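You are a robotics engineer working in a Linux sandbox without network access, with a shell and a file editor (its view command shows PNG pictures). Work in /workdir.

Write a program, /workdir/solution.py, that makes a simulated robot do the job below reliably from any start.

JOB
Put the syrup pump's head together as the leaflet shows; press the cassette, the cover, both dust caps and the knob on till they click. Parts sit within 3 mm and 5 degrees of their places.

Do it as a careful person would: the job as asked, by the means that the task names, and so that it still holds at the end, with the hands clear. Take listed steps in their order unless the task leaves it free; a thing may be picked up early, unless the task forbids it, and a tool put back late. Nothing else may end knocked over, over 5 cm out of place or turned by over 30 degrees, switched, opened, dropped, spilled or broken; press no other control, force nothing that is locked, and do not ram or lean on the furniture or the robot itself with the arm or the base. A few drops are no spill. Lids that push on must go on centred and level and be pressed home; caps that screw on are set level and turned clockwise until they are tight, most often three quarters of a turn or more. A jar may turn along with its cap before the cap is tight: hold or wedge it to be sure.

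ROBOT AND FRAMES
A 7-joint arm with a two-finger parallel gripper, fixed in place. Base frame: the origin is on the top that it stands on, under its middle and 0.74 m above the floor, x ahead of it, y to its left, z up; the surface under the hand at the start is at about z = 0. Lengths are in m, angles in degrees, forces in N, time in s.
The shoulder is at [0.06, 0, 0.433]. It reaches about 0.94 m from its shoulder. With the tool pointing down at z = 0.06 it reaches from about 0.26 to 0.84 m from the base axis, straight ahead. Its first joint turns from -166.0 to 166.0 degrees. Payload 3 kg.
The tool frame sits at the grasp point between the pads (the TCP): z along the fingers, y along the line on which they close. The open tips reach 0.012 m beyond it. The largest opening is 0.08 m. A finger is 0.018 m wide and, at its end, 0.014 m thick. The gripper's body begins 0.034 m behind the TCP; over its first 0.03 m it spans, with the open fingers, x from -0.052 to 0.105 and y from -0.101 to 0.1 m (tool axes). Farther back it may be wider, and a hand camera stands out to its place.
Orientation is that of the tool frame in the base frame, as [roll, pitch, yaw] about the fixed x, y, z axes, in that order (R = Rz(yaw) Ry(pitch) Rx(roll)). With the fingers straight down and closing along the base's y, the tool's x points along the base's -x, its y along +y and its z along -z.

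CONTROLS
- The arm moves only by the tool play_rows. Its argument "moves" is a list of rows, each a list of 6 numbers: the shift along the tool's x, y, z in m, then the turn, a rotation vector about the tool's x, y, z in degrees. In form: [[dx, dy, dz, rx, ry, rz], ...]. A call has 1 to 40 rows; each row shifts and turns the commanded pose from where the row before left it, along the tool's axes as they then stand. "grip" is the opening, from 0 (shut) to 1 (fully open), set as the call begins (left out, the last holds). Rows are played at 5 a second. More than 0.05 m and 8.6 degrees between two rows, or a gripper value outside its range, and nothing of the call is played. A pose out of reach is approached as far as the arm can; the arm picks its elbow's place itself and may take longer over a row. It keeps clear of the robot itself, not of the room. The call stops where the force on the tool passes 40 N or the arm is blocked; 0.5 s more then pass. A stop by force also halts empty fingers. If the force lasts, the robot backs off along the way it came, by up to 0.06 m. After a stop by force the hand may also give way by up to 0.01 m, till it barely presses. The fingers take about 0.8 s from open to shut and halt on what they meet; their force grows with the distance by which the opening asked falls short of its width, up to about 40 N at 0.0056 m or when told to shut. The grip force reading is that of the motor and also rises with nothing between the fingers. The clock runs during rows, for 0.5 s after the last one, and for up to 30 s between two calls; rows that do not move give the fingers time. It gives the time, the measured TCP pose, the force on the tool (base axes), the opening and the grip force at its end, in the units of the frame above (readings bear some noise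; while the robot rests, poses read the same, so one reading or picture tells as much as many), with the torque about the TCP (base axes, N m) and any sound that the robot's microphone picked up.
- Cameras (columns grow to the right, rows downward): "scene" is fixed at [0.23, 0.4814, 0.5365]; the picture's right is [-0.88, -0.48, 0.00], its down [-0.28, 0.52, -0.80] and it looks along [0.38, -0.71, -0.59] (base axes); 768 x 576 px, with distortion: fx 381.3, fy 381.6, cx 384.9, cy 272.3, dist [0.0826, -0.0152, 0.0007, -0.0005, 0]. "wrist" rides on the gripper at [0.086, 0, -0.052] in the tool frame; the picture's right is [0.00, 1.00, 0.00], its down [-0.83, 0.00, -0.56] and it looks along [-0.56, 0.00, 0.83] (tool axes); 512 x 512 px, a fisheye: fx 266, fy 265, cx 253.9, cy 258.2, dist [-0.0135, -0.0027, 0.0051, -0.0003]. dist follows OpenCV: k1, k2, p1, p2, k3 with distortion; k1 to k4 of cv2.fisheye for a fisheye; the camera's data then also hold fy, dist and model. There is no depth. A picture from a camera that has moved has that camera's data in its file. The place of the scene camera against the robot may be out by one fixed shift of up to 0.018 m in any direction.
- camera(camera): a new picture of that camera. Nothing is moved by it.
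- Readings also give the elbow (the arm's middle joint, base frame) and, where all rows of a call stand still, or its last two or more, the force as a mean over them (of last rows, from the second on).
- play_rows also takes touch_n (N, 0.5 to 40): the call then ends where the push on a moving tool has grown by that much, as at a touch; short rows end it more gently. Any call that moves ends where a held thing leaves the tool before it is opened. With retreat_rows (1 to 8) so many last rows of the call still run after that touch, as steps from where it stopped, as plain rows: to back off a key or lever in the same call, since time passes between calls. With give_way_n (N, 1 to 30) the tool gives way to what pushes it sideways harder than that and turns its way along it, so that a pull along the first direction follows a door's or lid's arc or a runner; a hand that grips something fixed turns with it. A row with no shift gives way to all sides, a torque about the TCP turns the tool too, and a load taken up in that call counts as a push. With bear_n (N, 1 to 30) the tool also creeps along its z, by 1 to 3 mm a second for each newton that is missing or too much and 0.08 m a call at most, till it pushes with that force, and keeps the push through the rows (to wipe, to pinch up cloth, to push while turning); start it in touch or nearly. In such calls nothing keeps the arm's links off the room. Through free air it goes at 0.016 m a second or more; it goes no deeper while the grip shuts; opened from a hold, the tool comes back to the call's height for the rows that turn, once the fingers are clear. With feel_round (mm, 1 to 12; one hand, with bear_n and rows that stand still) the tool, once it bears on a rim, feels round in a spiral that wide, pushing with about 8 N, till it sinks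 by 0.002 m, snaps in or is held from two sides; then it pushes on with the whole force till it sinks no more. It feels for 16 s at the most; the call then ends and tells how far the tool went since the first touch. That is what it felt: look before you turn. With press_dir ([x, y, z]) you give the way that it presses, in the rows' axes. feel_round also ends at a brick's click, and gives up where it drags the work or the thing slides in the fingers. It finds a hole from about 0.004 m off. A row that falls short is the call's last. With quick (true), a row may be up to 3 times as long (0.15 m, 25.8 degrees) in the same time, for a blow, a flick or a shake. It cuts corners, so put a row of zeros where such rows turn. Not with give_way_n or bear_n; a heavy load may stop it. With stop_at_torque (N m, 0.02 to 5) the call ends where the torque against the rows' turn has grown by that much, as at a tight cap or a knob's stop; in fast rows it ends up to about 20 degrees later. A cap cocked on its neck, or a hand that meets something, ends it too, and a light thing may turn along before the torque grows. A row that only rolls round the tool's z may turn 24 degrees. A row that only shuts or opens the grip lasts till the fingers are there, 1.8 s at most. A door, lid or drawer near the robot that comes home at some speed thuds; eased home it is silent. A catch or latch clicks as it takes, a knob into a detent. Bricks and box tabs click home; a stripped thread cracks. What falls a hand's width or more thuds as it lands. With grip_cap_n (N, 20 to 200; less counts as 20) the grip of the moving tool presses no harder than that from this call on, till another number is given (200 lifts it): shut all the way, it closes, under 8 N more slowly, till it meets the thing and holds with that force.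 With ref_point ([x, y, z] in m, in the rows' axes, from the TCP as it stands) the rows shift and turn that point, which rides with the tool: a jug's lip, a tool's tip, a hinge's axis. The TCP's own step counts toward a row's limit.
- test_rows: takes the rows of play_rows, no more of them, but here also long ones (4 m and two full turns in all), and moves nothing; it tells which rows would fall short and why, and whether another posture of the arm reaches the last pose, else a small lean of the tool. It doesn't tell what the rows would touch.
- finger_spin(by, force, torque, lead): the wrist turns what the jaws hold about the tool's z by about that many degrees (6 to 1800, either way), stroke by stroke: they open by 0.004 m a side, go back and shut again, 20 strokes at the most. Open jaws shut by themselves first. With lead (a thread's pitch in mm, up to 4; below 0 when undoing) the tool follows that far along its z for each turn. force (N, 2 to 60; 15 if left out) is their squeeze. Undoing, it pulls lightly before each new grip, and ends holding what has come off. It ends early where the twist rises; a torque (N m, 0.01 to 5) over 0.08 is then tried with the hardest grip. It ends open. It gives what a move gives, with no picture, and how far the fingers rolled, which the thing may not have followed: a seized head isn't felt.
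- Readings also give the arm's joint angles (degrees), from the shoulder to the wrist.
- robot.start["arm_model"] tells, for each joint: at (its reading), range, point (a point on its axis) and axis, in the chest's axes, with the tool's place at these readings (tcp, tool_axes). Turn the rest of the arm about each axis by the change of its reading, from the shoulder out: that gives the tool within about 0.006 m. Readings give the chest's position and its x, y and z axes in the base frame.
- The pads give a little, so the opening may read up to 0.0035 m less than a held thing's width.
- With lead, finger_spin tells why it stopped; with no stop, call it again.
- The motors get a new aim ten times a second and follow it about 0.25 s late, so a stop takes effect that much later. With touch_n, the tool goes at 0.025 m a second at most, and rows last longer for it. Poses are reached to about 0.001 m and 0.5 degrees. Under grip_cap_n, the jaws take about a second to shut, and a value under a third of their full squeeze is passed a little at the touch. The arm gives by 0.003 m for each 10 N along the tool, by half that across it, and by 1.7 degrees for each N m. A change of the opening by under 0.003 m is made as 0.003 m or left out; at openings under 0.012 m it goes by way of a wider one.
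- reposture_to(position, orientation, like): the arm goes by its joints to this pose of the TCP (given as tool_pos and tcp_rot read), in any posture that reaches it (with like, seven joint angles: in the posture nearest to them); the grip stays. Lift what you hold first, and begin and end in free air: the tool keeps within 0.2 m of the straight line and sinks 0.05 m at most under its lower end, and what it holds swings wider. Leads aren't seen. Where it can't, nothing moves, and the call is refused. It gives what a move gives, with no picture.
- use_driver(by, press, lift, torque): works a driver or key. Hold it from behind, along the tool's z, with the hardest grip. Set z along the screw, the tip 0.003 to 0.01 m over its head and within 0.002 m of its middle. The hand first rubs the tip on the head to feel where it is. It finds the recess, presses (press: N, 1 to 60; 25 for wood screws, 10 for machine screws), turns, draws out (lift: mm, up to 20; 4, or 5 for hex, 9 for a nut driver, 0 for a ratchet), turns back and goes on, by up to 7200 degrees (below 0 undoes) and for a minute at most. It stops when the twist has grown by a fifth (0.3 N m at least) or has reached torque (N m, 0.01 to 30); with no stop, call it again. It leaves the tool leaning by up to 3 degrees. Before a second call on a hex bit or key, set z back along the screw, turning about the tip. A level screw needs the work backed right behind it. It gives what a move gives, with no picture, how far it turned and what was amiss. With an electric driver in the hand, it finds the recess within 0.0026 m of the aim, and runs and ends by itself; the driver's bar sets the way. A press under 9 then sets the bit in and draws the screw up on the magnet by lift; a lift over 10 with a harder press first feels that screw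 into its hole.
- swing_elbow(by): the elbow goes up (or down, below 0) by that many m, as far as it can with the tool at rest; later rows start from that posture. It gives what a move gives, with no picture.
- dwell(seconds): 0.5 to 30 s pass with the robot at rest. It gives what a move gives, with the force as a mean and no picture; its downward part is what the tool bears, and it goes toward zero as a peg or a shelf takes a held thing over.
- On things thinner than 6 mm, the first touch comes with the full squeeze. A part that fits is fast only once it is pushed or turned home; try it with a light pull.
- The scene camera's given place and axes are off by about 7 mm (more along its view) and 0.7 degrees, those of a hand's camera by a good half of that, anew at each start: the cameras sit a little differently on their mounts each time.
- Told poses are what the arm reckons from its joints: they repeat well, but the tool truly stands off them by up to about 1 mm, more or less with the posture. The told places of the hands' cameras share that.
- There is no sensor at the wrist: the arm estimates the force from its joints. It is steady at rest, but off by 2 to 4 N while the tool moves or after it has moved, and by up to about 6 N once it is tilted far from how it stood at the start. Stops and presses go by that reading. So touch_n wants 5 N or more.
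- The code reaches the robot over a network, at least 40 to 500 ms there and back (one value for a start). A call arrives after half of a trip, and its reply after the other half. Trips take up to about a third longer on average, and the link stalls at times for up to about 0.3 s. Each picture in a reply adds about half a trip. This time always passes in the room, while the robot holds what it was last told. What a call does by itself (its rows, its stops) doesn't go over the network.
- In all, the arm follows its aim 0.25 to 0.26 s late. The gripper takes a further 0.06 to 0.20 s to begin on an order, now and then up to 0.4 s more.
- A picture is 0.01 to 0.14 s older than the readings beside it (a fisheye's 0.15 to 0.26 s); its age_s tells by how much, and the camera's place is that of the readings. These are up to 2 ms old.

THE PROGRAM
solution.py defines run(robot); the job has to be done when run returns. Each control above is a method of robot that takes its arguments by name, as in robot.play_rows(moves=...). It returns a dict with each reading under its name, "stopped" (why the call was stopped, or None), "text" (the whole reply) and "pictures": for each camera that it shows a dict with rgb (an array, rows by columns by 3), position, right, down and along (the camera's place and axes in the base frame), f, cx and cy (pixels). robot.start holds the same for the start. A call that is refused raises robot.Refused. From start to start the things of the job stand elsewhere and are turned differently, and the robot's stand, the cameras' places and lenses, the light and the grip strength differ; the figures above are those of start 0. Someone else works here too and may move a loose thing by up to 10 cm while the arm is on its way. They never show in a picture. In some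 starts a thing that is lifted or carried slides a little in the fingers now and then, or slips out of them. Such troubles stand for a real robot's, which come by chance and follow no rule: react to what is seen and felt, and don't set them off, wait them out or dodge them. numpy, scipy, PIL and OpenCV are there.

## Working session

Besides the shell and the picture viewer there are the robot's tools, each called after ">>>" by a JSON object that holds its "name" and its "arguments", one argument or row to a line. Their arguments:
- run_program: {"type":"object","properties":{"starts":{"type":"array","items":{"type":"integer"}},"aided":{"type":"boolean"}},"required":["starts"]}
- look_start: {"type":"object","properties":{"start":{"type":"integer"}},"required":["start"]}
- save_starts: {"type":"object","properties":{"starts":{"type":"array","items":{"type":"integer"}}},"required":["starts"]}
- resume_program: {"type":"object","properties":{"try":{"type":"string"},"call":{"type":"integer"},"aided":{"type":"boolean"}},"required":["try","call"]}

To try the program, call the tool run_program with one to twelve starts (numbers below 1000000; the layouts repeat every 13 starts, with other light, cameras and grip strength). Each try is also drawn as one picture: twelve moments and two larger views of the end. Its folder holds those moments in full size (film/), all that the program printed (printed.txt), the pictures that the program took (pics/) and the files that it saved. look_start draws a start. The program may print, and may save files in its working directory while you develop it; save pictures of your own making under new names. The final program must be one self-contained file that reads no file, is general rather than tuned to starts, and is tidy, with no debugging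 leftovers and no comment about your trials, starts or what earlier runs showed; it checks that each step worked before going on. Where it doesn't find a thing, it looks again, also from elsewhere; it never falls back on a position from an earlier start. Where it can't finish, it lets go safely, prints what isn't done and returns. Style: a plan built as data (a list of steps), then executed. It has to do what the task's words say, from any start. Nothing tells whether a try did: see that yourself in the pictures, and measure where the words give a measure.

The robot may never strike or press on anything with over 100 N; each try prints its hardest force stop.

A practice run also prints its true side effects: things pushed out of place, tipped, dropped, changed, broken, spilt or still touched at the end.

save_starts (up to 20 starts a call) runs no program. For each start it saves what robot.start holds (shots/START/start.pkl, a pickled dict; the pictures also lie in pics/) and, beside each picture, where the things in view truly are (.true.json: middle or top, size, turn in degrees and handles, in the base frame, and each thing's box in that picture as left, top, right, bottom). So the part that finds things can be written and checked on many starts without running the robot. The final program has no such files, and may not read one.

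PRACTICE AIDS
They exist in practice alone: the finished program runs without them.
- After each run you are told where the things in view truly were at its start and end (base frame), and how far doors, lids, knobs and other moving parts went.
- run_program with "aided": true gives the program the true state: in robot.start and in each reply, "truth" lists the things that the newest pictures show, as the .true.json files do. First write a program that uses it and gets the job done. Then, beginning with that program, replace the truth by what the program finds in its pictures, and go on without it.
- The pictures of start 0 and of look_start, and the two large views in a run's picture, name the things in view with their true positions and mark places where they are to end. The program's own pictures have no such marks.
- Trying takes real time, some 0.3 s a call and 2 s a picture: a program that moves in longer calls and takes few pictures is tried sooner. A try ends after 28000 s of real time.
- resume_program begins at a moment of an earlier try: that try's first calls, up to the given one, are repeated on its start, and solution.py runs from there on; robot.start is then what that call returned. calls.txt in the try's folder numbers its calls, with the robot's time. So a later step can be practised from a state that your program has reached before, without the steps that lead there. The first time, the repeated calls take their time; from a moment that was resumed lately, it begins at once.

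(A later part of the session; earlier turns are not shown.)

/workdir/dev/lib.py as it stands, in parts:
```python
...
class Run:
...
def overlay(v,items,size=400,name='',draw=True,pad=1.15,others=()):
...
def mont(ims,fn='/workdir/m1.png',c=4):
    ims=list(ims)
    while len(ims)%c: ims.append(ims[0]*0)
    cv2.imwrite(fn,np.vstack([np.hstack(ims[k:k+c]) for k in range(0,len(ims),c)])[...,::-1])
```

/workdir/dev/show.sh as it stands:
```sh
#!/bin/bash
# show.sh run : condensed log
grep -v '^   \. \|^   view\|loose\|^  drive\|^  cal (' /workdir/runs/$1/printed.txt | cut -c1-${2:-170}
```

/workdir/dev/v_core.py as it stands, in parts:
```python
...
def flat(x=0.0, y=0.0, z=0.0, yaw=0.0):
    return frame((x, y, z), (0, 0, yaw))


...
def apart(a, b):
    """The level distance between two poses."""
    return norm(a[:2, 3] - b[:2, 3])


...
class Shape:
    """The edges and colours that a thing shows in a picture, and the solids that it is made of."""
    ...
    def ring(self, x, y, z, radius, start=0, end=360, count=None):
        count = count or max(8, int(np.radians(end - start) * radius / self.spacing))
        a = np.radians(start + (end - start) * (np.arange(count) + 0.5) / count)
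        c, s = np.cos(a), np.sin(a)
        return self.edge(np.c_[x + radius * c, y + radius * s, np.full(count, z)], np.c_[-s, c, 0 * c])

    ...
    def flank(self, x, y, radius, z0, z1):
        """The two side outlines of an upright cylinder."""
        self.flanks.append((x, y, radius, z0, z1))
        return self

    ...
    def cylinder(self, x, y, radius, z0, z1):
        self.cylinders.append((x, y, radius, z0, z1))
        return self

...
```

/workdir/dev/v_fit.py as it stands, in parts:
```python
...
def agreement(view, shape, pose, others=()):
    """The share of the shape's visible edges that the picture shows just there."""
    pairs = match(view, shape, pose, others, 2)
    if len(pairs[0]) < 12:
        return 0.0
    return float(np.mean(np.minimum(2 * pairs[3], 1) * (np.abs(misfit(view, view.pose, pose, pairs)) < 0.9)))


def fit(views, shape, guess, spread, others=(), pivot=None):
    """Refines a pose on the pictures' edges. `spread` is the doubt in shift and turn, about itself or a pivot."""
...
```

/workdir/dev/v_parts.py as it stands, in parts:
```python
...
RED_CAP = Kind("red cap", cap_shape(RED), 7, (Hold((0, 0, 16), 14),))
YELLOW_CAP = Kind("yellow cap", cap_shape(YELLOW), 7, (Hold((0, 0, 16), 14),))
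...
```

```bash
cd /workdir; for r in 013_start6 013_start2 013_start0; do echo "#### $r"; dev/show.sh $r 150 | grep -v "^  gap\|^  held\|^  base" | sed -n '/== cover/,$p' | head -50; done
```

```text
#### 013_start6
== cover onto the cassette
  part (208.23 -130.14 10.59 yaw 135.11 tilt 0.00) -> (208.29 -130.36 9.70 yaw 135.11 tilt 0.00) [ 0.04 -0.17] [0.83, 0.87, 0.87]
  seated (-0.13 0.36 1.33 yaw -0.00 tilt 0.00) [0.73, 0.77]
  pressed True 1.0719455078817077
  seated (-0.41 -0.04 0.52 yaw -0.00 tilt 0.00) [0.73, 0.87]
== red cap onto the red port
  part (272.82 -194.50 12.25 yaw 135.11 tilt 0.00) -> (272.73 -194.09 10.24 yaw 135.11 tilt 0.00) [ 0.55 -0.33] [0.65, 0.77, 0.86]
  seated (-0.05 0.39 0.87 yaw 0.00 tilt 0.00) [0.87, 0.58]
  pressed True 1.5493503693577964
  seated (0.28 0.17 0.25 yaw -0.00 tilt 0.00) [0.8, 0.59]
== yellow cap onto the yellow port
  part (311.54 -232.48 11.66 yaw 135.11 tilt 0.00) -> (311.43 -232.59 9.53 yaw 135.11 tilt 0.00) [0.01 0.12] [0.86, 0.92, 0.91]
  seated (-0.20 -0.04 0.75 yaw 0.00 tilt 0.00) [0.58, 0.55]
  pressed True 1.9924649315079535
  seated (-0.08 -0.22 1.35 yaw 0.00 tilt 0.00) [0.73, 0.54]
== knob onto the spindle
  part (368.00 -288.86 10.01 yaw 135.11 tilt 0.00) -> (368.19 -288.95 10.27 yaw 135.11 tilt 0.00) [ 0.16 -0.2 ] [0.91, 0.82, 0.96]
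  seated (0.24 0.51 0.21 yaw 0.00 tilt 0.00) [0.86, 0.76]
  pressed True -0.3783579784028035
  seated (0.09 0.33 -1.01 yaw 0.00 tilt 0.00) [0.93, 0.63]
#### 013_start2
== cover onto the cassette
  part (209.72 15.38 10.91 yaw -179.28 tilt 0.00) -> (209.79 15.46 10.18 yaw -179.28 tilt 0.00) [0.84 1.16] [0.95, 0.47, 0.72]
  seated (0.05 -0.34 1.51 yaw 0.00 tilt 0.00) [0.68, 0.88]
  pressed True 0.7341012294961047
  seated (-0.08 -0.27 0.26 yaw 0.00 tilt 0.00) [0.73, 0.87]
== red cap onto the red port
  part (299.66 17.48 12.19 yaw -179.28 tilt 0.00) -> (299.76 17.10 10.95 yaw -179.28 tilt 0.00) [1.67 0.01] [0.86, 0.35, 0.75]
red cap onto the red port: the red cap is not where it was
== red cap onto the red port
  part (299.50 17.17 11.71 yaw -179.28 tilt 0.00) -> (299.60 16.96 10.88 yaw -179.28 tilt 0.00) [2.33 0.41] [0.92, 0.43, 0.83]
red cap onto the red port: the red cap is not where it was
== red cap onto the red port
  part (299.38 17.25 12.15 yaw -179.28 tilt 0.00) -> (299.50 16.96 10.95 yaw -179.28 tilt 0.00) [2.37 0.55] [0.89, 0.54, 0.83]
red cap onto the red port: the red cap is not where it was
== red cap onto the red port
  part (299.44 17.38 12.14 yaw -179.28 tilt 0.00) -> (299.57 17.08 10.95 yaw -179.28 tilt 0.00) [2.27 0.34] [0.87, 0.37, 0.87]
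red cap onto the red port: the red cap is not where it was
== red cap onto the red port
  part (299.50 17.54 12.52 yaw -179.28 tilt 0.00) -> (299.62 17.07 10.92 yaw -179.28 tilt 0.00) [2.31 0.37] [0.71, 0.42, 0.85]
red cap onto the red port: the red cap is not where it was
== red cap onto the red port
  part (299.57 19.41 12.22 yaw -179.28 tilt 0.00) -> (299.65 18.47 9.51 yaw -179.28 tilt 0.00) [ 0.01 -0.02] [0.52, 0.96, 0.95]
  seated (0.85 0.14 0.63 yaw 0.00 tilt 0.00) [0.89, 0.43]
  pressed True 0.15021234133547523
  seated (0.16 -0.01 -0.15 yaw 0.00 tilt 0.00) [0.93, 0.49]
== yellow cap onto the yellow port
  part (286.05 60.24 11.85 yaw -179.28 tilt 0.00) -> (286.30 60.04 10.18 yaw -179.28 tilt 0.00) [-0.13 -0.16] [0.73, 0.84, 0.86]
  seated (-0.07 -0.32 1.53 yaw 0.00 tilt 0.00) [0.72, 0.6]
  pressed False 1.9391207151685137
yellow cap onto the yellow port: the yellow cap doesn't click
== yellow cap onto the yellow port
  seated (-0.11 -0.26 0.98 yaw -0.00 tilt 0.00) [0.6, 0.71]
  pressed False 1.7391207151684966
yellow cap onto the yellow port: the yellow cap doesn't click
== yellow cap onto the yellow port
  seated (-0.21 -0.02 1.09 yaw -0.00 tilt 0.00) [0.71, 0.58]
  pressed False 1.839120715168491
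yellow cap onto the yellow port: the yellow cap doesn't click
== yellow cap onto the yellow port
  seated (-0.22 -0.39 1.66 yaw 0.00 tilt 0.00) [0.66, 0.73]
  pressed False 1.9391207151685137
yellow cap onto the yellow port: the yellow cap doesn't click
== yellow cap onto the yellow port
  seated (-0.21 -0.33 1.48 yaw 0.00 tilt 0.00) [0.67, 0.73]
  pressed False 1.7391207151684966
yellow cap onto the yellow port: the yellow cap doesn't click
== yellow cap onto the yellow port
  seated (-0.64 -0.37 0.84 yaw -0.00 tilt 0.00) [0.67, 0.66]
  pressed False 1.839120715168491
yellow cap onto the yellow port: the yellow cap doesn't click
#### 013_start0
== cover onto the cassette
  no way to (195.62 71.24 60.36 yaw -166.60 tilt 23.90)
  no way to (195.62 71.24 60.36 yaw 178.22 tilt 23.57)
  no way to (195.62 71.24 60.36 yaw 162.95 tilt 23.83)
  no way to (195.62 71.24 60.36 yaw 177.92 tilt 24.22)
  part (195.62 71.24 10.36 yaw 178.57 tilt 0.00) -> (195.67 71.13 9.87 yaw 178.57 tilt 0.00) [ 1.03 -0.17] [1.0, 0.53, 0.72]
  no way to (478.36 -128.05 170.25 yaw -91.29 tilt 0.00)
  no way to (549.92 -59.63 170.25 yaw -1.29 tilt 0.00)
  no way to (409.95 -56.49 170.25 yaw 178.71 tilt 0.00)
  no way to (481.51 11.92 170.25 yaw 88.71 tilt 0.00)
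  no way to (479.49 -78.06 170.25 yaw -91.29 tilt 0.00)
  no way to (499.93 -58.51 170.25 yaw -1.29 tilt 0.00)
  no way to (459.94 -57.61 170.25 yaw 178.71 tilt 0.00)
  no way to (480.38 -38.07 170.25 yaw 88.71 tilt 0.00)
  no way to (480.61 -28.07 170.25 yaw -91.29 tilt 0.00)
  no way to (449.94 -57.39 170.25 yaw -1.29 tilt 0.00)
  no way to (509.93 -58.74 170.25 yaw 178.71 tilt 0.00)
  no way to (479.26 -88.06 170.25 yaw 88.71 tilt 0.00)
cover onto the cassette: the arm can't get there
== cover onto the cassette
  seated (0.17 0.12 1.32 yaw 0.00 tilt 0.00) [0.71, 0.92]
  pressed True 1.3254164272820503
  seated (-0.01 0.17 0.51 yaw 0.00 tilt 0.00) [0.72, 0.98]
== red cap onto the red port
  part (285.29 68.82 11.47 yaw 178.57 tilt 0.00) -> (285.38 68.85 10.91 yaw 178.57 tilt 0.00) [1.94 0.56] [0.96, 0.53, 0.79]
red cap onto the red port: the red cap is not where it was
== red cap onto the red port
  part (285.38 69.00 11.62 yaw 178.57 tilt 0.00) -> (285.47 68.94 11.08 yaw 178.57 tilt 0.00) [2.36 0.4 ] [0.96, 0.49, 0.81]
red cap onto the red port: the red cap is not where it was
== red cap onto the red port
  part (285.39 69.08 11.37 yaw 178.57 tilt 0.00) -> (285.49 68.99 10.72 yaw 178.57 tilt 0.00) [2.42 0.32] [0.99, 0.45, 0.81]
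red cap onto the red port: the red cap is not where it was
== red cap onto the red port
  part (285.22 69.15 11.77 yaw 178.57 tilt 0.00) -> (285.34 69.02 11.07 yaw 178.57 tilt 0.00) [2.36 0.36] [0.96, 0.47, 0.8]
red cap onto the red port: the red cap is not where it was
== red cap onto the red port
  part (285.45 68.93 11.68 yaw 178.57 tilt 0.00) -> (285.56 68.89 11.16 yaw 178.57 tilt 0.00) [1.58 0.33] [0.95, 0.52, 0.66]
red cap onto the red port: the red cap is not where it was
== red cap onto the red port
  part (285.35 68.84 11.48 yaw 178.57 tilt 0.00) -> (285.63 68.90 9.58 yaw 178.57 tilt 0.00) [0.22 0.04] [0.71, 0.87, 0.91]
  seated (0.06 0.13 0.47 yaw 0.00 tilt 0.00) [0.8, 0.56]
  pressed True 1.9529837527907432
  seated (0.06 0.04 0.52 yaw 0.00 tilt 0.00) [0.85, 0.62]
== yellow cap onto the yellow port
  part (340.74 67.68 11.54 yaw 178.57 tilt 0.00) -> (340.66 67.58 9.21 yaw 178.57 tilt 0.00) [-0.12  0.07] [0.87, 0.89, 0.91]
  seated (-0.08 0.00 -0.63 yaw -0.00 tilt 0.00) [0.55, 0.42]
  pressed False 0.9078136484987454
yellow cap onto the yellow port: the yellow cap doesn't click
== yellow cap onto the yellow port
  seated (0.10 -0.44 0.16 yaw -0.00 tilt 0.00) [0.62, 0.61]
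```

```bash
cd /workdir; sed -n '/== yellow/,$p' runs/013_start2/printed.txt | cut -c1-150 | head -62; sed -n '/== red cap/,/== yellow/p' runs/013_start2/printed.txt | cut -c1-150 | tail -36
```

```text
== yellow cap onto the yellow port
   . t756.7 p[356.6  63.1  64.5] e[0.  0.7 0.4] r[-0.2 -0.1 -0.1] F[-0.6 -0.7  0.2] o0.0 J[15, 30, -4, 164, -8, -15, 18]
   view 109
   . t759.2 p[356.4  63.1  63.8] e[-0.2  0.7 -0.3] r[-0.2 -0.1 -0.1] F[ 0.1 -1.5  0. ] o24.1 J[15, 31, -4, 164, -8, -15, 18]
   . t762.0 p[285.7  60.7  51.1] e[-0.3  0.5 -0.8] r[ 0.  -0.2 -0.2] F[ 0.8 -0.5  0. ] o24.1 J[15, 34, -3, 170, -7, -20, 19]
   view 110
  part (286.05 60.24 11.85 yaw -179.28 tilt 0.00) -> (286.30 60.04 10.18 yaw -179.28 tilt 0.00) [-0.13 -0.16] [0.73, 0.84, 0.86]
   . t765.2 p[287.2  59.9  27. ] e[0.6 0.3 0.1] r[-0.1 -0.2 -0.2] F[0.7 0.2 1.5] o24.1 J[15, 41, -3, 167, -7, -23, 19]
   . t767.3 p[287.1  59.6  26.4] e[ 0.5  0.  -0.5] r[-0.1 -0.2 -0.2] F[ 0.7 -0.9  2. ] o13.2 J[15, 41, -3, 167, -7, -23, 19]
   . t768.8 p[287.2  59.9  34.3] e[ 0.6  0.3 -0.6] r[-0.1 -0.2 -0.2] F[ 1.4 -0.4 -0.6] o13.2 J[15, 39, -3, 168, -7, -22, 19]
   view 111 [yellow dust cap in tool [-0.4  1.1  7.3] tilt 1]
  held [-0.51 -0.   16.84] -> [-0.51 -0.07 15.71] [-0. -0. -0.] 0.87
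   . t774.4 p[ 549.3 -151.   169.7] e[ 0.4 -0.1 -0.2] r[ 0.1 -0.1 -0.1] F[-0.3 -0.7 -0.9] o13.2 J[-18, 22, 1, 134, 0, 24, 28]
   view 112 [yellow dust cap in tool [0.2 1.2 6.7] tilt 5]
  base (499.24 -126.89 71.95 yaw -179.23 tilt 0.00) -> (498.78 -127.36 71.41 yaw -179.16 tilt 0.00) 0.89
   . t777.8 p[467.9 -76.9 151.3] e[ 0.2  0.4 -0.2] r[ 0. -0. -0.] F[ 0.9 -1.  -0.9] o13.2 J[-16, 16, 5, 150, 4, 19, 29]
   view 113 [yellow dust cap in tool [-0.1  0.7  7.3] tilt 1]
  base (498.79 -127.36 71.56 yaw -179.20 tilt 0.00) [0.87, 0.7]
  held [-0.51 -0.07 15.71] -> [-0.51  0.28 15.56] [ 0. -0.  0.] 0.87
   . t779.7 p[467.5 -77.9 139.9] e[ 0.2  0.  -0.3] r[-0. -0.  0.] F[ 0.9 -0.4  1.4] o13.2 J[-16, 18, 4, 149, 4, 17, 29]
   . t781.4 p[467.2 -77.1 140.1] e[-0.   0.6 -0.2] r[-0. -0.  0.] F[1.3 0.4 2.1] o13.2 J[-16, 18, 4, 149, 4, 17, 29]
   . t782.8 p[467.7 -77.2 139.9] e[ 0.3  0.8 -0.3] r[-0.   0.   0.1] F[ 0.9 -0.9  0.3] o13.2 J[-16, 18, 4, 149, 4, 17, 29]
   . t784.5 p[467.8 -77.9 139.8] e[ 0.5  0.3 -0.5] r[-0.  -0.   0.1] F[ 0.  -2.1  0.4] o13.2 J[-16, 18, 4, 149, 4, 17, 29]
   . t786.2 p[467.7 -77.8 139.5] e[ 0.7  0.2 -0.9] r[-0.  -0.   0.1] F[ 0.9 -1.1 -0.5] o13.2 J[-16, 18, 4, 149, 4, 17, 29]
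   view 114 [yellow dust cap in tool [0.5 0.1 6.6] tilt 1]
   . t789.5 p[467.5 -77.3 127.2] e[0.5 0.7 3.8] r[-0.  -0.   0.1] F[-0.4 -1.4  1.3] o13.2 J[-16, 20, 4, 149, 4, 15, 29] stopped in row 12: the force o
  gap 1.69
  gap 1.69
   . t790.8 p[467.5 -77.3 127.1] e[ 0.   0.  -0.1] r[-0.  0. -0.] F[-0.2 -1.5  1.4] o13.2 J[-16, 20, 4, 149, 4, 15, 29]
  gap 1.59
   view 115 [yellow dust cap in tool [0.7 0.6 7.2] tilt 1]
   . t793.2 p[467.5 -77.3 127.1] e[ 0.   0.  -0.1] r[-0.  0. -0.] F[-0.1 -1.7  0.5] o19.1 J[-16, 20, 4, 149, 4, 15, 29] heard: snap
   . t795.3 p[467.7 -77.2 162.1] e[ 0.2  0.1 -0.1] r[-0.  0. -0.] F[ 0.7 -1.8 -1.5] o19.1 J[-16, 14, 4, 150, 4, 20, 29]
   view 116
   . t798.5 p[ 516.8 -126.   174.7] e[-0.3 -0.2 -0.3] r[0.  0.  0.2] F[ 0.3 -0.9 -1.7] o19.1 J[-16, 17, 0, 142, 0, 21, 29]
   view 117
  seated (-0.07 -0.32 1.53 yaw 0.00 tilt 0.00) [0.72, 0.6]
   . t800.8 p[ 516.8 -126.   174.7] e[-0.3 -0.2 -0.3] r[0.  0.  0.2] F[ 0.3 -0.8 -1.7] o0.0 J[-16, 17, 0, 142, 0, 21, 29]
   . t803.7 p[467.1 -77.1 153. ] e[ 0.  -0.3  0.1] r[0. 0. 0.] F[1.4 0.5 0.8] o0.0 J[-12, 15, 1, 152, -1, 13, 34]
   . t806.5 p[467.4 -77.6 140.8] e[ 0.3 -1.1  4.1] r[0. 0. 0.] F[-0.1 -1.7  1.5] o0.0 J[-12, 18, 1, 152, -1, 11, 34] stopped in row 10: the force on t
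   . t807.8 p[467.3 -77.7 140.8] e[0.1 0.1 1.5] r[ 0.  -0.1  0. ] F[ 0.3 -0.6  5.5] o0.0 J[-12, 18, 1, 152, -1, 11, 34]
   . t809.0 p[467.3 -77.9 140.7] e[0.2 0.  2.9] r[ 0.  -0.1  0. ] F[-1.1 -0.4  8.9] o0.0 J[-12, 18, 1, 152, -1, 11, 34]
   . t810.5 p[467.3 -77.9 140.7] e[0.4 0.1 4.4] r[-0.1 -0.2 -0.1] F[-0.7 -2.  10.8] o0.0 J[-12, 18, 1, 152, -1, 10, 34]
   . t811.7 p[467.4 -77.9 140.7] e[0.7 0.4 5.9] r[-0.1 -0.2 -0.1] F[-2.3 -1.7 16.9] o0.0 J[-12, 18, 1, 152, -1, 10, 34]
   . t813.0 p[467.4 -78.  140.7] e[1.1 0.5 7.4] r[-0.1 -0.4  0. ] F[-0.5 -1.1 17.6] o0.0 J[-12, 18, 1, 152, -1, 10, 34]
   . t814.4 p[467.5 -78.  140.6] e[1.4 0.7 8.8] r[-0.1 -0.4  0. ] F[-2.   0.  23.2] o0.0 J[-12, 18, 1, 152, -1, 10, 34]
   . t815.7 p[467.7 -78.1 140.6] e[ 1.9  0.6 10.3] r[-0.1 -0.4  0. ] F[-4.3  0.7 26.8] o0.0 J[-12, 18, 1, 152, -1, 10, 34]
   . t817.0 p[467.6 -78.  140.6] e[ 2.4  0.7 11.8] r[ 0.  -0.4  0.1] F[-3.2  1.4 30.5] o0.0 J[-12, 18, 1, 152, -1, 10, 34]
   . t818.1 p[467.7 -78.  141. ] e[ 2.9  0.6 13.7] r[ 0.  -0.4  0.1] F[ 0.  -0.6 -1.5] o0.0 J[-12, 18, 1, 152, -1, 10, 34] stopped in row 2: the force
   . t819.4 p[467.7 -78.  140.8] e[ 0.   0.  -0.2] r[ 0.  0. -0.] F[-0.3  0.1 -0.5] o0.0 J[-12, 18, 1, 152, -1, 10, 34]
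  pressed False 1.9391207151685137
   . t821.2 p[467.5 -77.6 170. ] e[-0.2  0.4 -1. ] r[ 0.  0. -0.] F[-0.1 -2.6 -2.2] o0.0 J[-12, 12, 1, 153, 0, 15, 34]
yellow cap onto the yellow port: the yellow cap doesn't click
   . t823.1 p[467.5 -77.6 169.9] e[-0.2  0.4 -1.1] r[ 0.  0. -0.] F[-0.1 -2.7 -2.2] o5.9 J[-12, 12, 1, 153, 0, 15, 34]
   . t825.0 p[467.3 -77.3 198.8] e[-0.2  0.3 -1.1] r[ 0.1 -0.1  0. ] F[ 0.  -0.9 -1.2] o5.9 J[-12, 6, 1, 154, 0, 20, 33]
== yellow cap onto the yellow port
   view 118
   . t828.2 p[ 517.4 -125.2  174.1] e[ 0.   0.3 -0.9] r[ 0.1 -0.3 -0. ] F[ 0.8 -1.9 -2.1] o5.9 J[-15, 17, 0, 142, 1, 20, 28]
   view 119
  seated (-0.11 -0.26 0.98 yaw -0.00 tilt 0.00) [0.6, 0.71]
   . t830.4 p[ 517.4 -125.2  174.1] e[ 0.   0.3 -0.9] r[-0.  0. -0.] F[ 1.3 -2.1 -1.4] o0.0 J[-15, 17, 0, 142, 0, 21, 28]
   . t833.2 p[467.2 -76.5 152.3] e[ 0.1  0.3 -0.6] r[-0.   0.   0.1] F[ 0.4 -0.9 -2.3] o0.0 J[-11, 15, 0, 152, 0, 12, 34]
   . t712.7 p[ 456.9 -155.2  172.4] e[ 0.1 -0.7  5.9] r[-0.   0.1  0.6] F[ 0.9 -0.8 -1.8] o13.5 J[-86, 26, 56, 147, -51, 28, 118]
   . t714.6 p[ 465.2 -164.3  175.7] e[ 0.2 -0.6  5.6] r[0.1 0.2 0.3] F[ 1.  -0.6 -0.8] o13.5 J[-66, 18, 38, 147, -30, 22, 118]
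   view 101 [red dust cap in tool [ 0.2 -0.3  6.7] tilt 5]
  base (499.06 -127.32 72.07 yaw -179.14 tilt 0.00) -> (499.32 -126.88 71.65 yaw -179.24 tilt 0.00) 0.9
   . t718.1 p[530.  -74.6 156. ] e[0.5 0.5 5. ] r[-0.1 -0.   0.2] F[ 0.3 -2.3  0.7] o13.5 J[-4, 21, -5, 140, -8, 22, 118]
   view 102 [red dust cap in tool [-0.3 -0.7  6.1] tilt 0]
  base (499.24 -126.89 71.95 yaw -179.23 tilt 0.00) [0.89, 0.77]
  held [ 1.02  0.3  14.95] -> [ 1.02  0.25 15.03] [-0.  0. -0.] 0.73
   . t720.1 p[529.5 -75.2 139.9] e[0.5 0.4 5. ] r[-0.1 -0.   0.2] F[ 0.7 -0.8 -0.4] o13.5 J[1, 24, -9, 139, -4, 19, 115]
   view 103 [red dust cap in tool [ 0.5 -0.5  6.9] tilt 0]
   . t723.7 p[529.6 -75.8 127. ] e[ 0.6 -0.2  9.1] r[-0.2  0.   0.2] F[ 0.3 -0.2  0.4] o13.5 J[12, 27, -17, 139, 10, 18, 105] stopped in row 13: the f
  gap 1.59
  gap 1.59
   . t724.9 p[529.6 -75.8 127. ] e[0. 0. 0.] r[ 0.1 -0.   0. ] F[ 0.4 -0.3  0.5] o13.5 J[12, 27, -17, 139, 10, 18, 105]
  gap 1.59
   view 104 [red dust cap in tool [ 0.2 -0.4  7. ] tilt 0]
   . t727.3 p[529.6 -75.8 127. ] e[0. 0. 0.] r[ 0.1 -0.   0. ] F[ 0.6 -0.6 -0.6] o18.5 J[12, 27, -17, 139, 10, 18, 105]
   . t729.4 p[529.7 -75.4 161.8] e[ 0.1  0.4 -0.2] r[ 0.1 -0.   0. ] F[ 0.4  0.2 -1.6] o18.5 J[15, 21, -21, 140, 7, 22, 107]
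   view 105
   . t732.6 p[ 495.9 -136.7  174.9] e[-0.   0.2 -0.4] r[-0.2 -0.1  0.1] F[ 0.8  0.4 -0.1] o18.5 J[3, 16, -18, 145, 14, 20, 91]
   view 106
  seated (0.85 0.14 0.63 yaw 0.00 tilt 0.00) [0.89, 0.43]
   . t734.8 p[ 495.8 -136.8  174.8] e[-0.1  0.1 -0.5] r[-0.2 -0.1  0.1] F[ 0.9  0.4 -0.1] o0.0 J[3, 16, -18, 145, 14, 20, 91]
   . t737.6 p[529.5 -75.2 152.9] e[-0.1  0.3 -0.3] r[-0.3 -0.  -0.4] F[ 1.3 -0.9 -0.4] o0.0 J[6, 22, -12, 141, 14, 19, 86]
   . t740.8 p[530.1 -75.5 140.7] e[0.5 0.3 3.1] r[-0.3 -0.  -0.4] F[ 0.9 -1.1  0.3] o0.0 J[5, 24, -12, 140, 15, 17, 85] stopped in row 12: the force o
   . t742.1 p[530.3 -75.4 140.5] e[0.2 0.1 1.3] r[-0. -0. -0.] F[ 0.  -0.8  4.4] o0.0 J[5, 24, -12, 140, 15, 17, 85]
   . t743.4 p[530.5 -75.4 140.4] e[0.6 0.1 2.7] r[ 0.1 -0.   0. ] F[-1.2 -0.6  6.9] o0.0 J[5, 24, -12, 140, 15, 17, 85]
   . t744.7 p[530.3 -75.3 139.3] e[0.6 0.2 3.1] r[ 0.1 -0.   0. ] F[-1.9 -0.9  9.3] o0.0 J[5, 24, -11, 140, 15, 17, 85] heard: snap
   . t746.0 p[530.6 -75.2 139.4] e[0.3 0.1 0.1] r[ 0.1 -0.   0. ] F[ 0.3 -1.5  2.7] o0.0 J[5, 24, -11, 140, 15, 17, 85]
  pressed True 0.15021234133547523
   . t747.9 p[529.9 -75.2 168.9] e[-0.4  0.1 -0.4] r[ 0.1 -0.   0. ] F[ 0.6 -0.5 -2.8] o0.0 J[7, 19, -14, 141, 12, 21, 87]
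   view 107
   . t751.0 p[ 512.  -143.1  174.9] e[ 0.1  0.1 -0.4] r[-0.3 -0.   0.1] F[ 1.  -1.4 -2.4] o0.0 J[1, 18, -16, 142, 13, 21, 78]
   view 108
  seated (0.16 -0.01 -0.15 yaw 0.00 tilt 0.00) [0.93, 0.49]
== yellow cap onto the yellow port
```

```bash
cd /workdir/dev; sed -n '/== red cap/,/== yellow/p' ../runs/013_start2/printed.txt | cut -c1-260 | grep -n "view\|part\|stopped\|reach" | head -24; cat > t.py <<'E'
from lib import *
ims=[]
for run in ('013_start2','013_start0','013_start6'):
    R=Run('/workdir/runs/'+run); log=open(f'/workdir/runs/{run}/printed.txt').read()
    for tag,kind,name in (('redcap',RED_CAP,'red dust cap'),('yellowcap',YELLOW_CAP,'yellow dust cap')):
        ids=sorted(i for i,f in R.f.items() if tag in f)[:2]
        for i in ids:
            v=R[i]; t=[x for x in v.truth if x['name']==name][0]; print(t)
            pose=flat(t['centre'][0]*1000,t['centre'][1]*1000,10)
            ims.append(overlay(v,[(kind.shape,pose)],400,pad=1.4))
mont(ims)
E
python3 t.py | head -3
```

```text
3:   view 88
7:   view 89
8:  part (299.66 17.48 12.19 yaw -179.28 tilt 0.00) -> (299.76 17.10 10.95 yaw -179.28 tilt 0.00) [1.67 0.01] [0.86, 0.35, 0.75]
15:   view 90
19:   view 91
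20:  part (299.50 17.17 11.71 yaw -179.28 tilt 0.00) -> (299.60 16.96 10.88 yaw -179.28 tilt 0.00) [2.33 0.41] [0.92, 0.43, 0.83]
27:   view 92
31:   view 93
32:  part (299.38 17.25 12.15 yaw -179.28 tilt 0.00) -> (299.50 16.96 10.95 yaw -179.28 tilt 0.00) [2.37 0.55] [0.89, 0.54, 0.83]
39:   view 94
43:   view 95
44:  part (299.44 17.38 12.14 yaw -179.28 tilt 0.00) -> (299.57 17.08 10.95 yaw -179.28 tilt 0.00) [2.27 0.34] [0.87, 0.37, 0.87]
51:   view 96
55:   view 97
56:  part (299.50 17.54 12.52 yaw -179.28 tilt 0.00) -> (299.62 17.07 10.92 yaw -179.28 tilt 0.00) [2.31 0.37] [0.71, 0.42, 0.85]
63:   view 98
66:   view 99
67:  part (299.57 19.41 12.22 yaw -179.28 tilt 0.00) -> (299.65 18.47 9.51 yaw -179.28 tilt 0.00) [ 0.01 -0.02] [0.52, 0.96, 0.95]
71:   view 100 [red dust cap in tool [-0.2  0.4  6.1] tilt 0]
75:   view 101 [red dust cap in tool [ 0.2 -0.3  6.7] tilt 5]
78:   view 102 [red dust cap in tool [-0.3 -0.7  6.1] tilt 0]
82:   view 103 [red dust cap in tool [ 0.5 -0.5  6.9] tilt 0]
83:   . t723.7 p[529.6 -75.8 127. ] e[ 0.6 -0.2  9.1] r[-0.2  0.   0.2] F[ 0.3 -0.2  0.4] o13.5 J[12, 27, -17, 139, 10, 18, 105] stopped in row 13: the force on the tool changed by as much as was asked; the commanded pose now lies on the row's line, as far along 
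88:   view 104 [red dust cap in tool [ 0.2 -0.4  7. ] tilt 0]
{'name': 'red dust cap', 'centre': [0.3, 0.018, 0.019], 'size': [0.014, 0.014, 0.017], 'yaw': 91.0, 'tilt': 0, 'foot_top_z': [0.01, 0.027]}
{'name': 'red dust cap', 'centre': [0.3, 0.018, 0.019], 'size': [0.014, 0.014, 0.017], 'yaw': 91.0, 'tilt': 0, 'foot_top_z': [0.01, 0.027]}
{'name': 'yellow dust cap', 'centre': [0.286, 0.061, 0.019], 'size': [0.014, 0.014, 0.017], 'yaw': 111.0, 'tilt': 0, 'foot_top_z': [0.01, 0.027]}
```

View /workdir/m1.png

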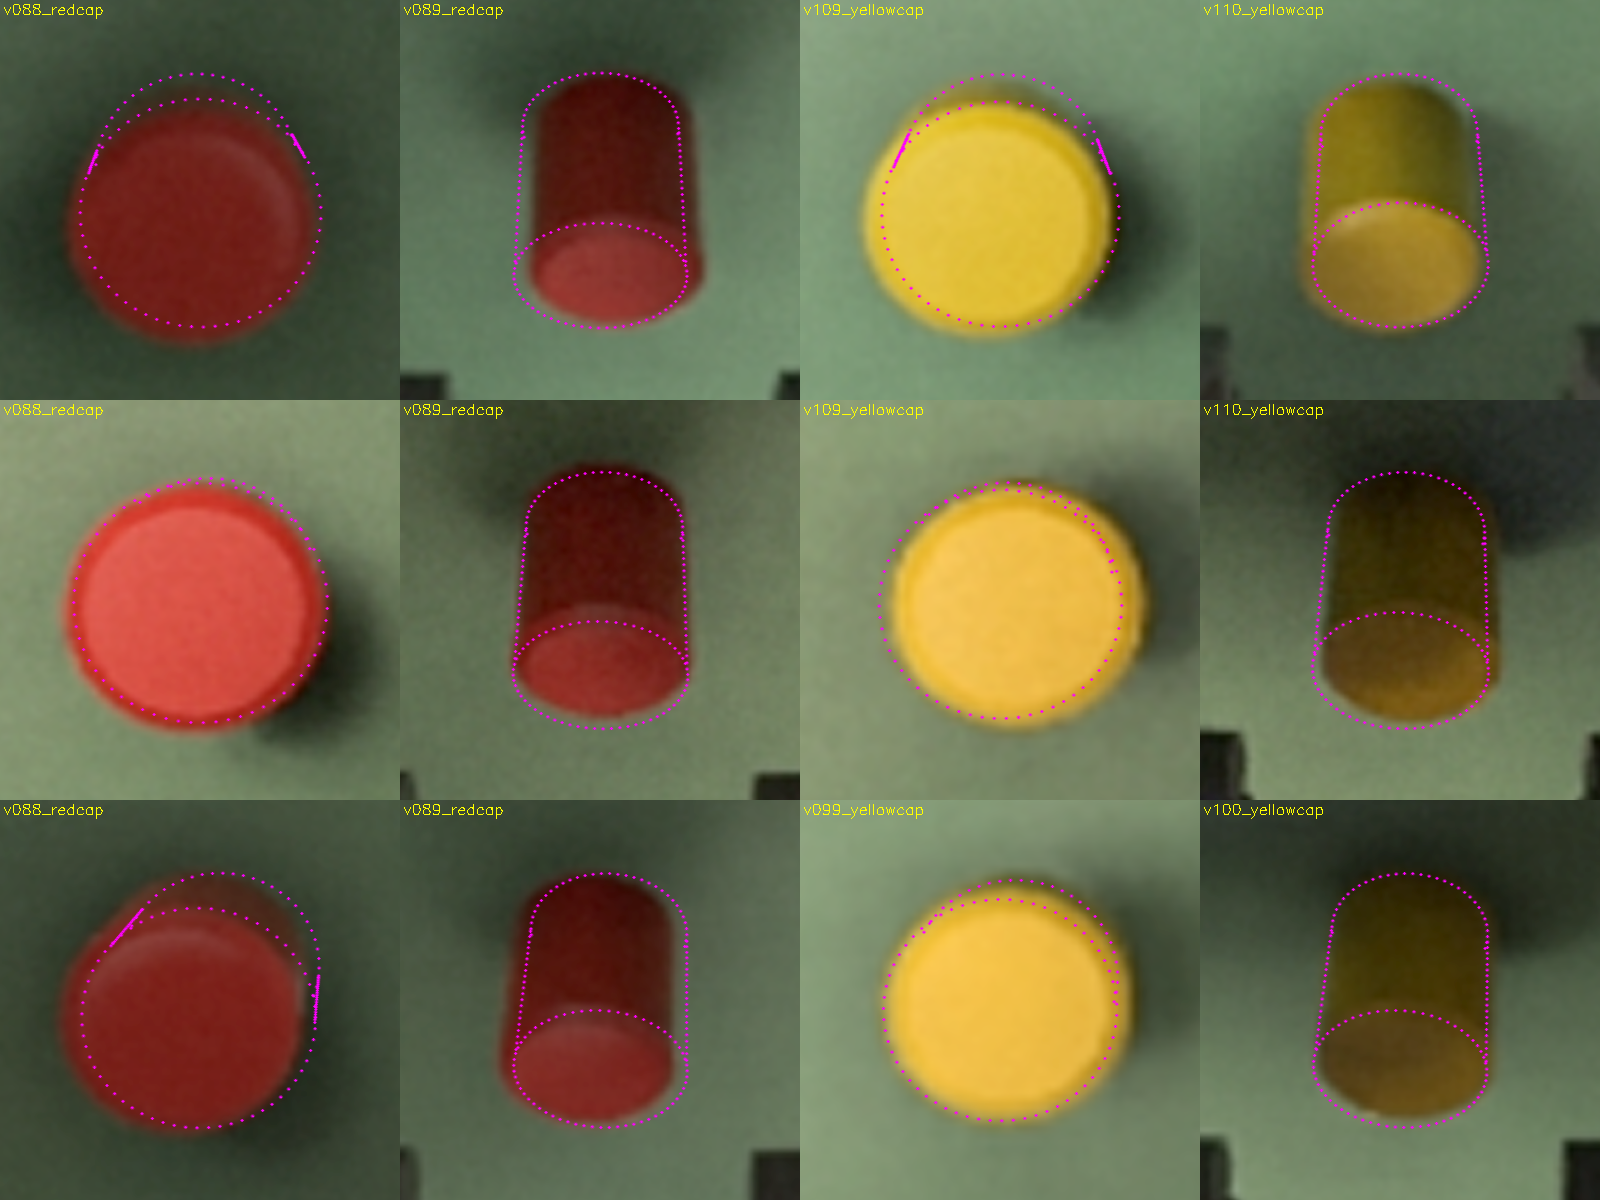

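```bash
cd /workdir/dev; cat > t.py <<'E'
from lib import *
pairs=[]
for run in ('013_start2','013_start0','013_start6'):
    R=Run('/workdir/runs/'+run)
    for tag,kind,name in (('redcap',RED_CAP,'red dust cap'),('yellowcap',YELLOW_CAP,'yellow dust cap')):
        ids=sorted(i for i,f in R.f.items() if tag in f)[:2]
        t=[x for x in R[ids[0]].truth if x['name']==name][0]
        pairs.append(([R[i] for i in ids],flat(t['centre'][0]*1000,t['centre'][1]*1000,10)))
def mk(r,zs,rt=None,zt=17):
    s=Shape(0.7).ring(0,0,zs,r).ring(0,0,0,r).flank(0,0,r,1,zs-1).cylinder(0,0,r,0,zs)
    if rt: s.ring(0,0,zt,rt).cylinder(0,0,rt,zs,zt)
    return s
for a in [(6.95,16.8),(7,16),(7.1,16),(7.2,16),(7.1,16.4),(7.1,15.6),(7.1,16,6.1),(7.1,15.8,5.9),(7,16,6),(7.1,16,6.3)]:
    s=mk(*a); out=[]
    for vs,p in pairs:
        p1=fit(vs[:1],s,p,(3,3,3,0,0,0))
        p2=fit(vs,s,fit(vs,s,p,(2,2,.2,0,0,0)),(2,2,2,0,0,0)); al=fit(vs[1:],s,p2,(1,1,0,0,0,0))
        out.append([p1[2,3],p2[2,3],apart(al,p2),*[agreement(v,s,p2) for v in vs]])
    out=np.array(out); print(a,out.mean(0),out.std(0))
E
python3 t.py
```

```text
(6.95, 16.8) [12.54  9.47  0.08  0.71  0.88] [0.51 0.32 0.03 0.14 0.04]
(7, 16) [12.67 10.08  0.08  0.77  0.94] [0.44 0.3  0.05 0.14 0.02]
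(7.1, 16) [11.38  9.97  0.07  0.92  0.95] [0.31 0.27 0.03 0.04 0.02]
(7.2, 16) [10.07  9.9   0.1   0.94  0.95] [0.28 0.23 0.04 0.04 0.03]
(7.1, 16.4) [10.97  9.62  0.07  0.93  0.95] [0.3  0.28 0.03 0.04 0.03]
(7.1, 15.6) [11.79 10.3   0.08  0.92  0.95] [0.32 0.25 0.03 0.04 0.03]
(7.1, 16, 6.1) [11.08  9.97  0.07  0.8   0.88] [0.59 0.27 0.04 0.09 0.04]
(7.1, 15.8, 5.9) [11.7  10.14  0.09  0.81  0.88] [0.36 0.26 0.04 0.09 0.04]
(7, 16, 6) [12.42 10.09  0.09  0.71  0.87] [0.69 0.3  0.05 0.11 0.04]
(7.1, 16, 6.3) [11.2   9.92  0.05  0.7   0.88] [0.64 0.29 0.01 0.04 0.04]
```

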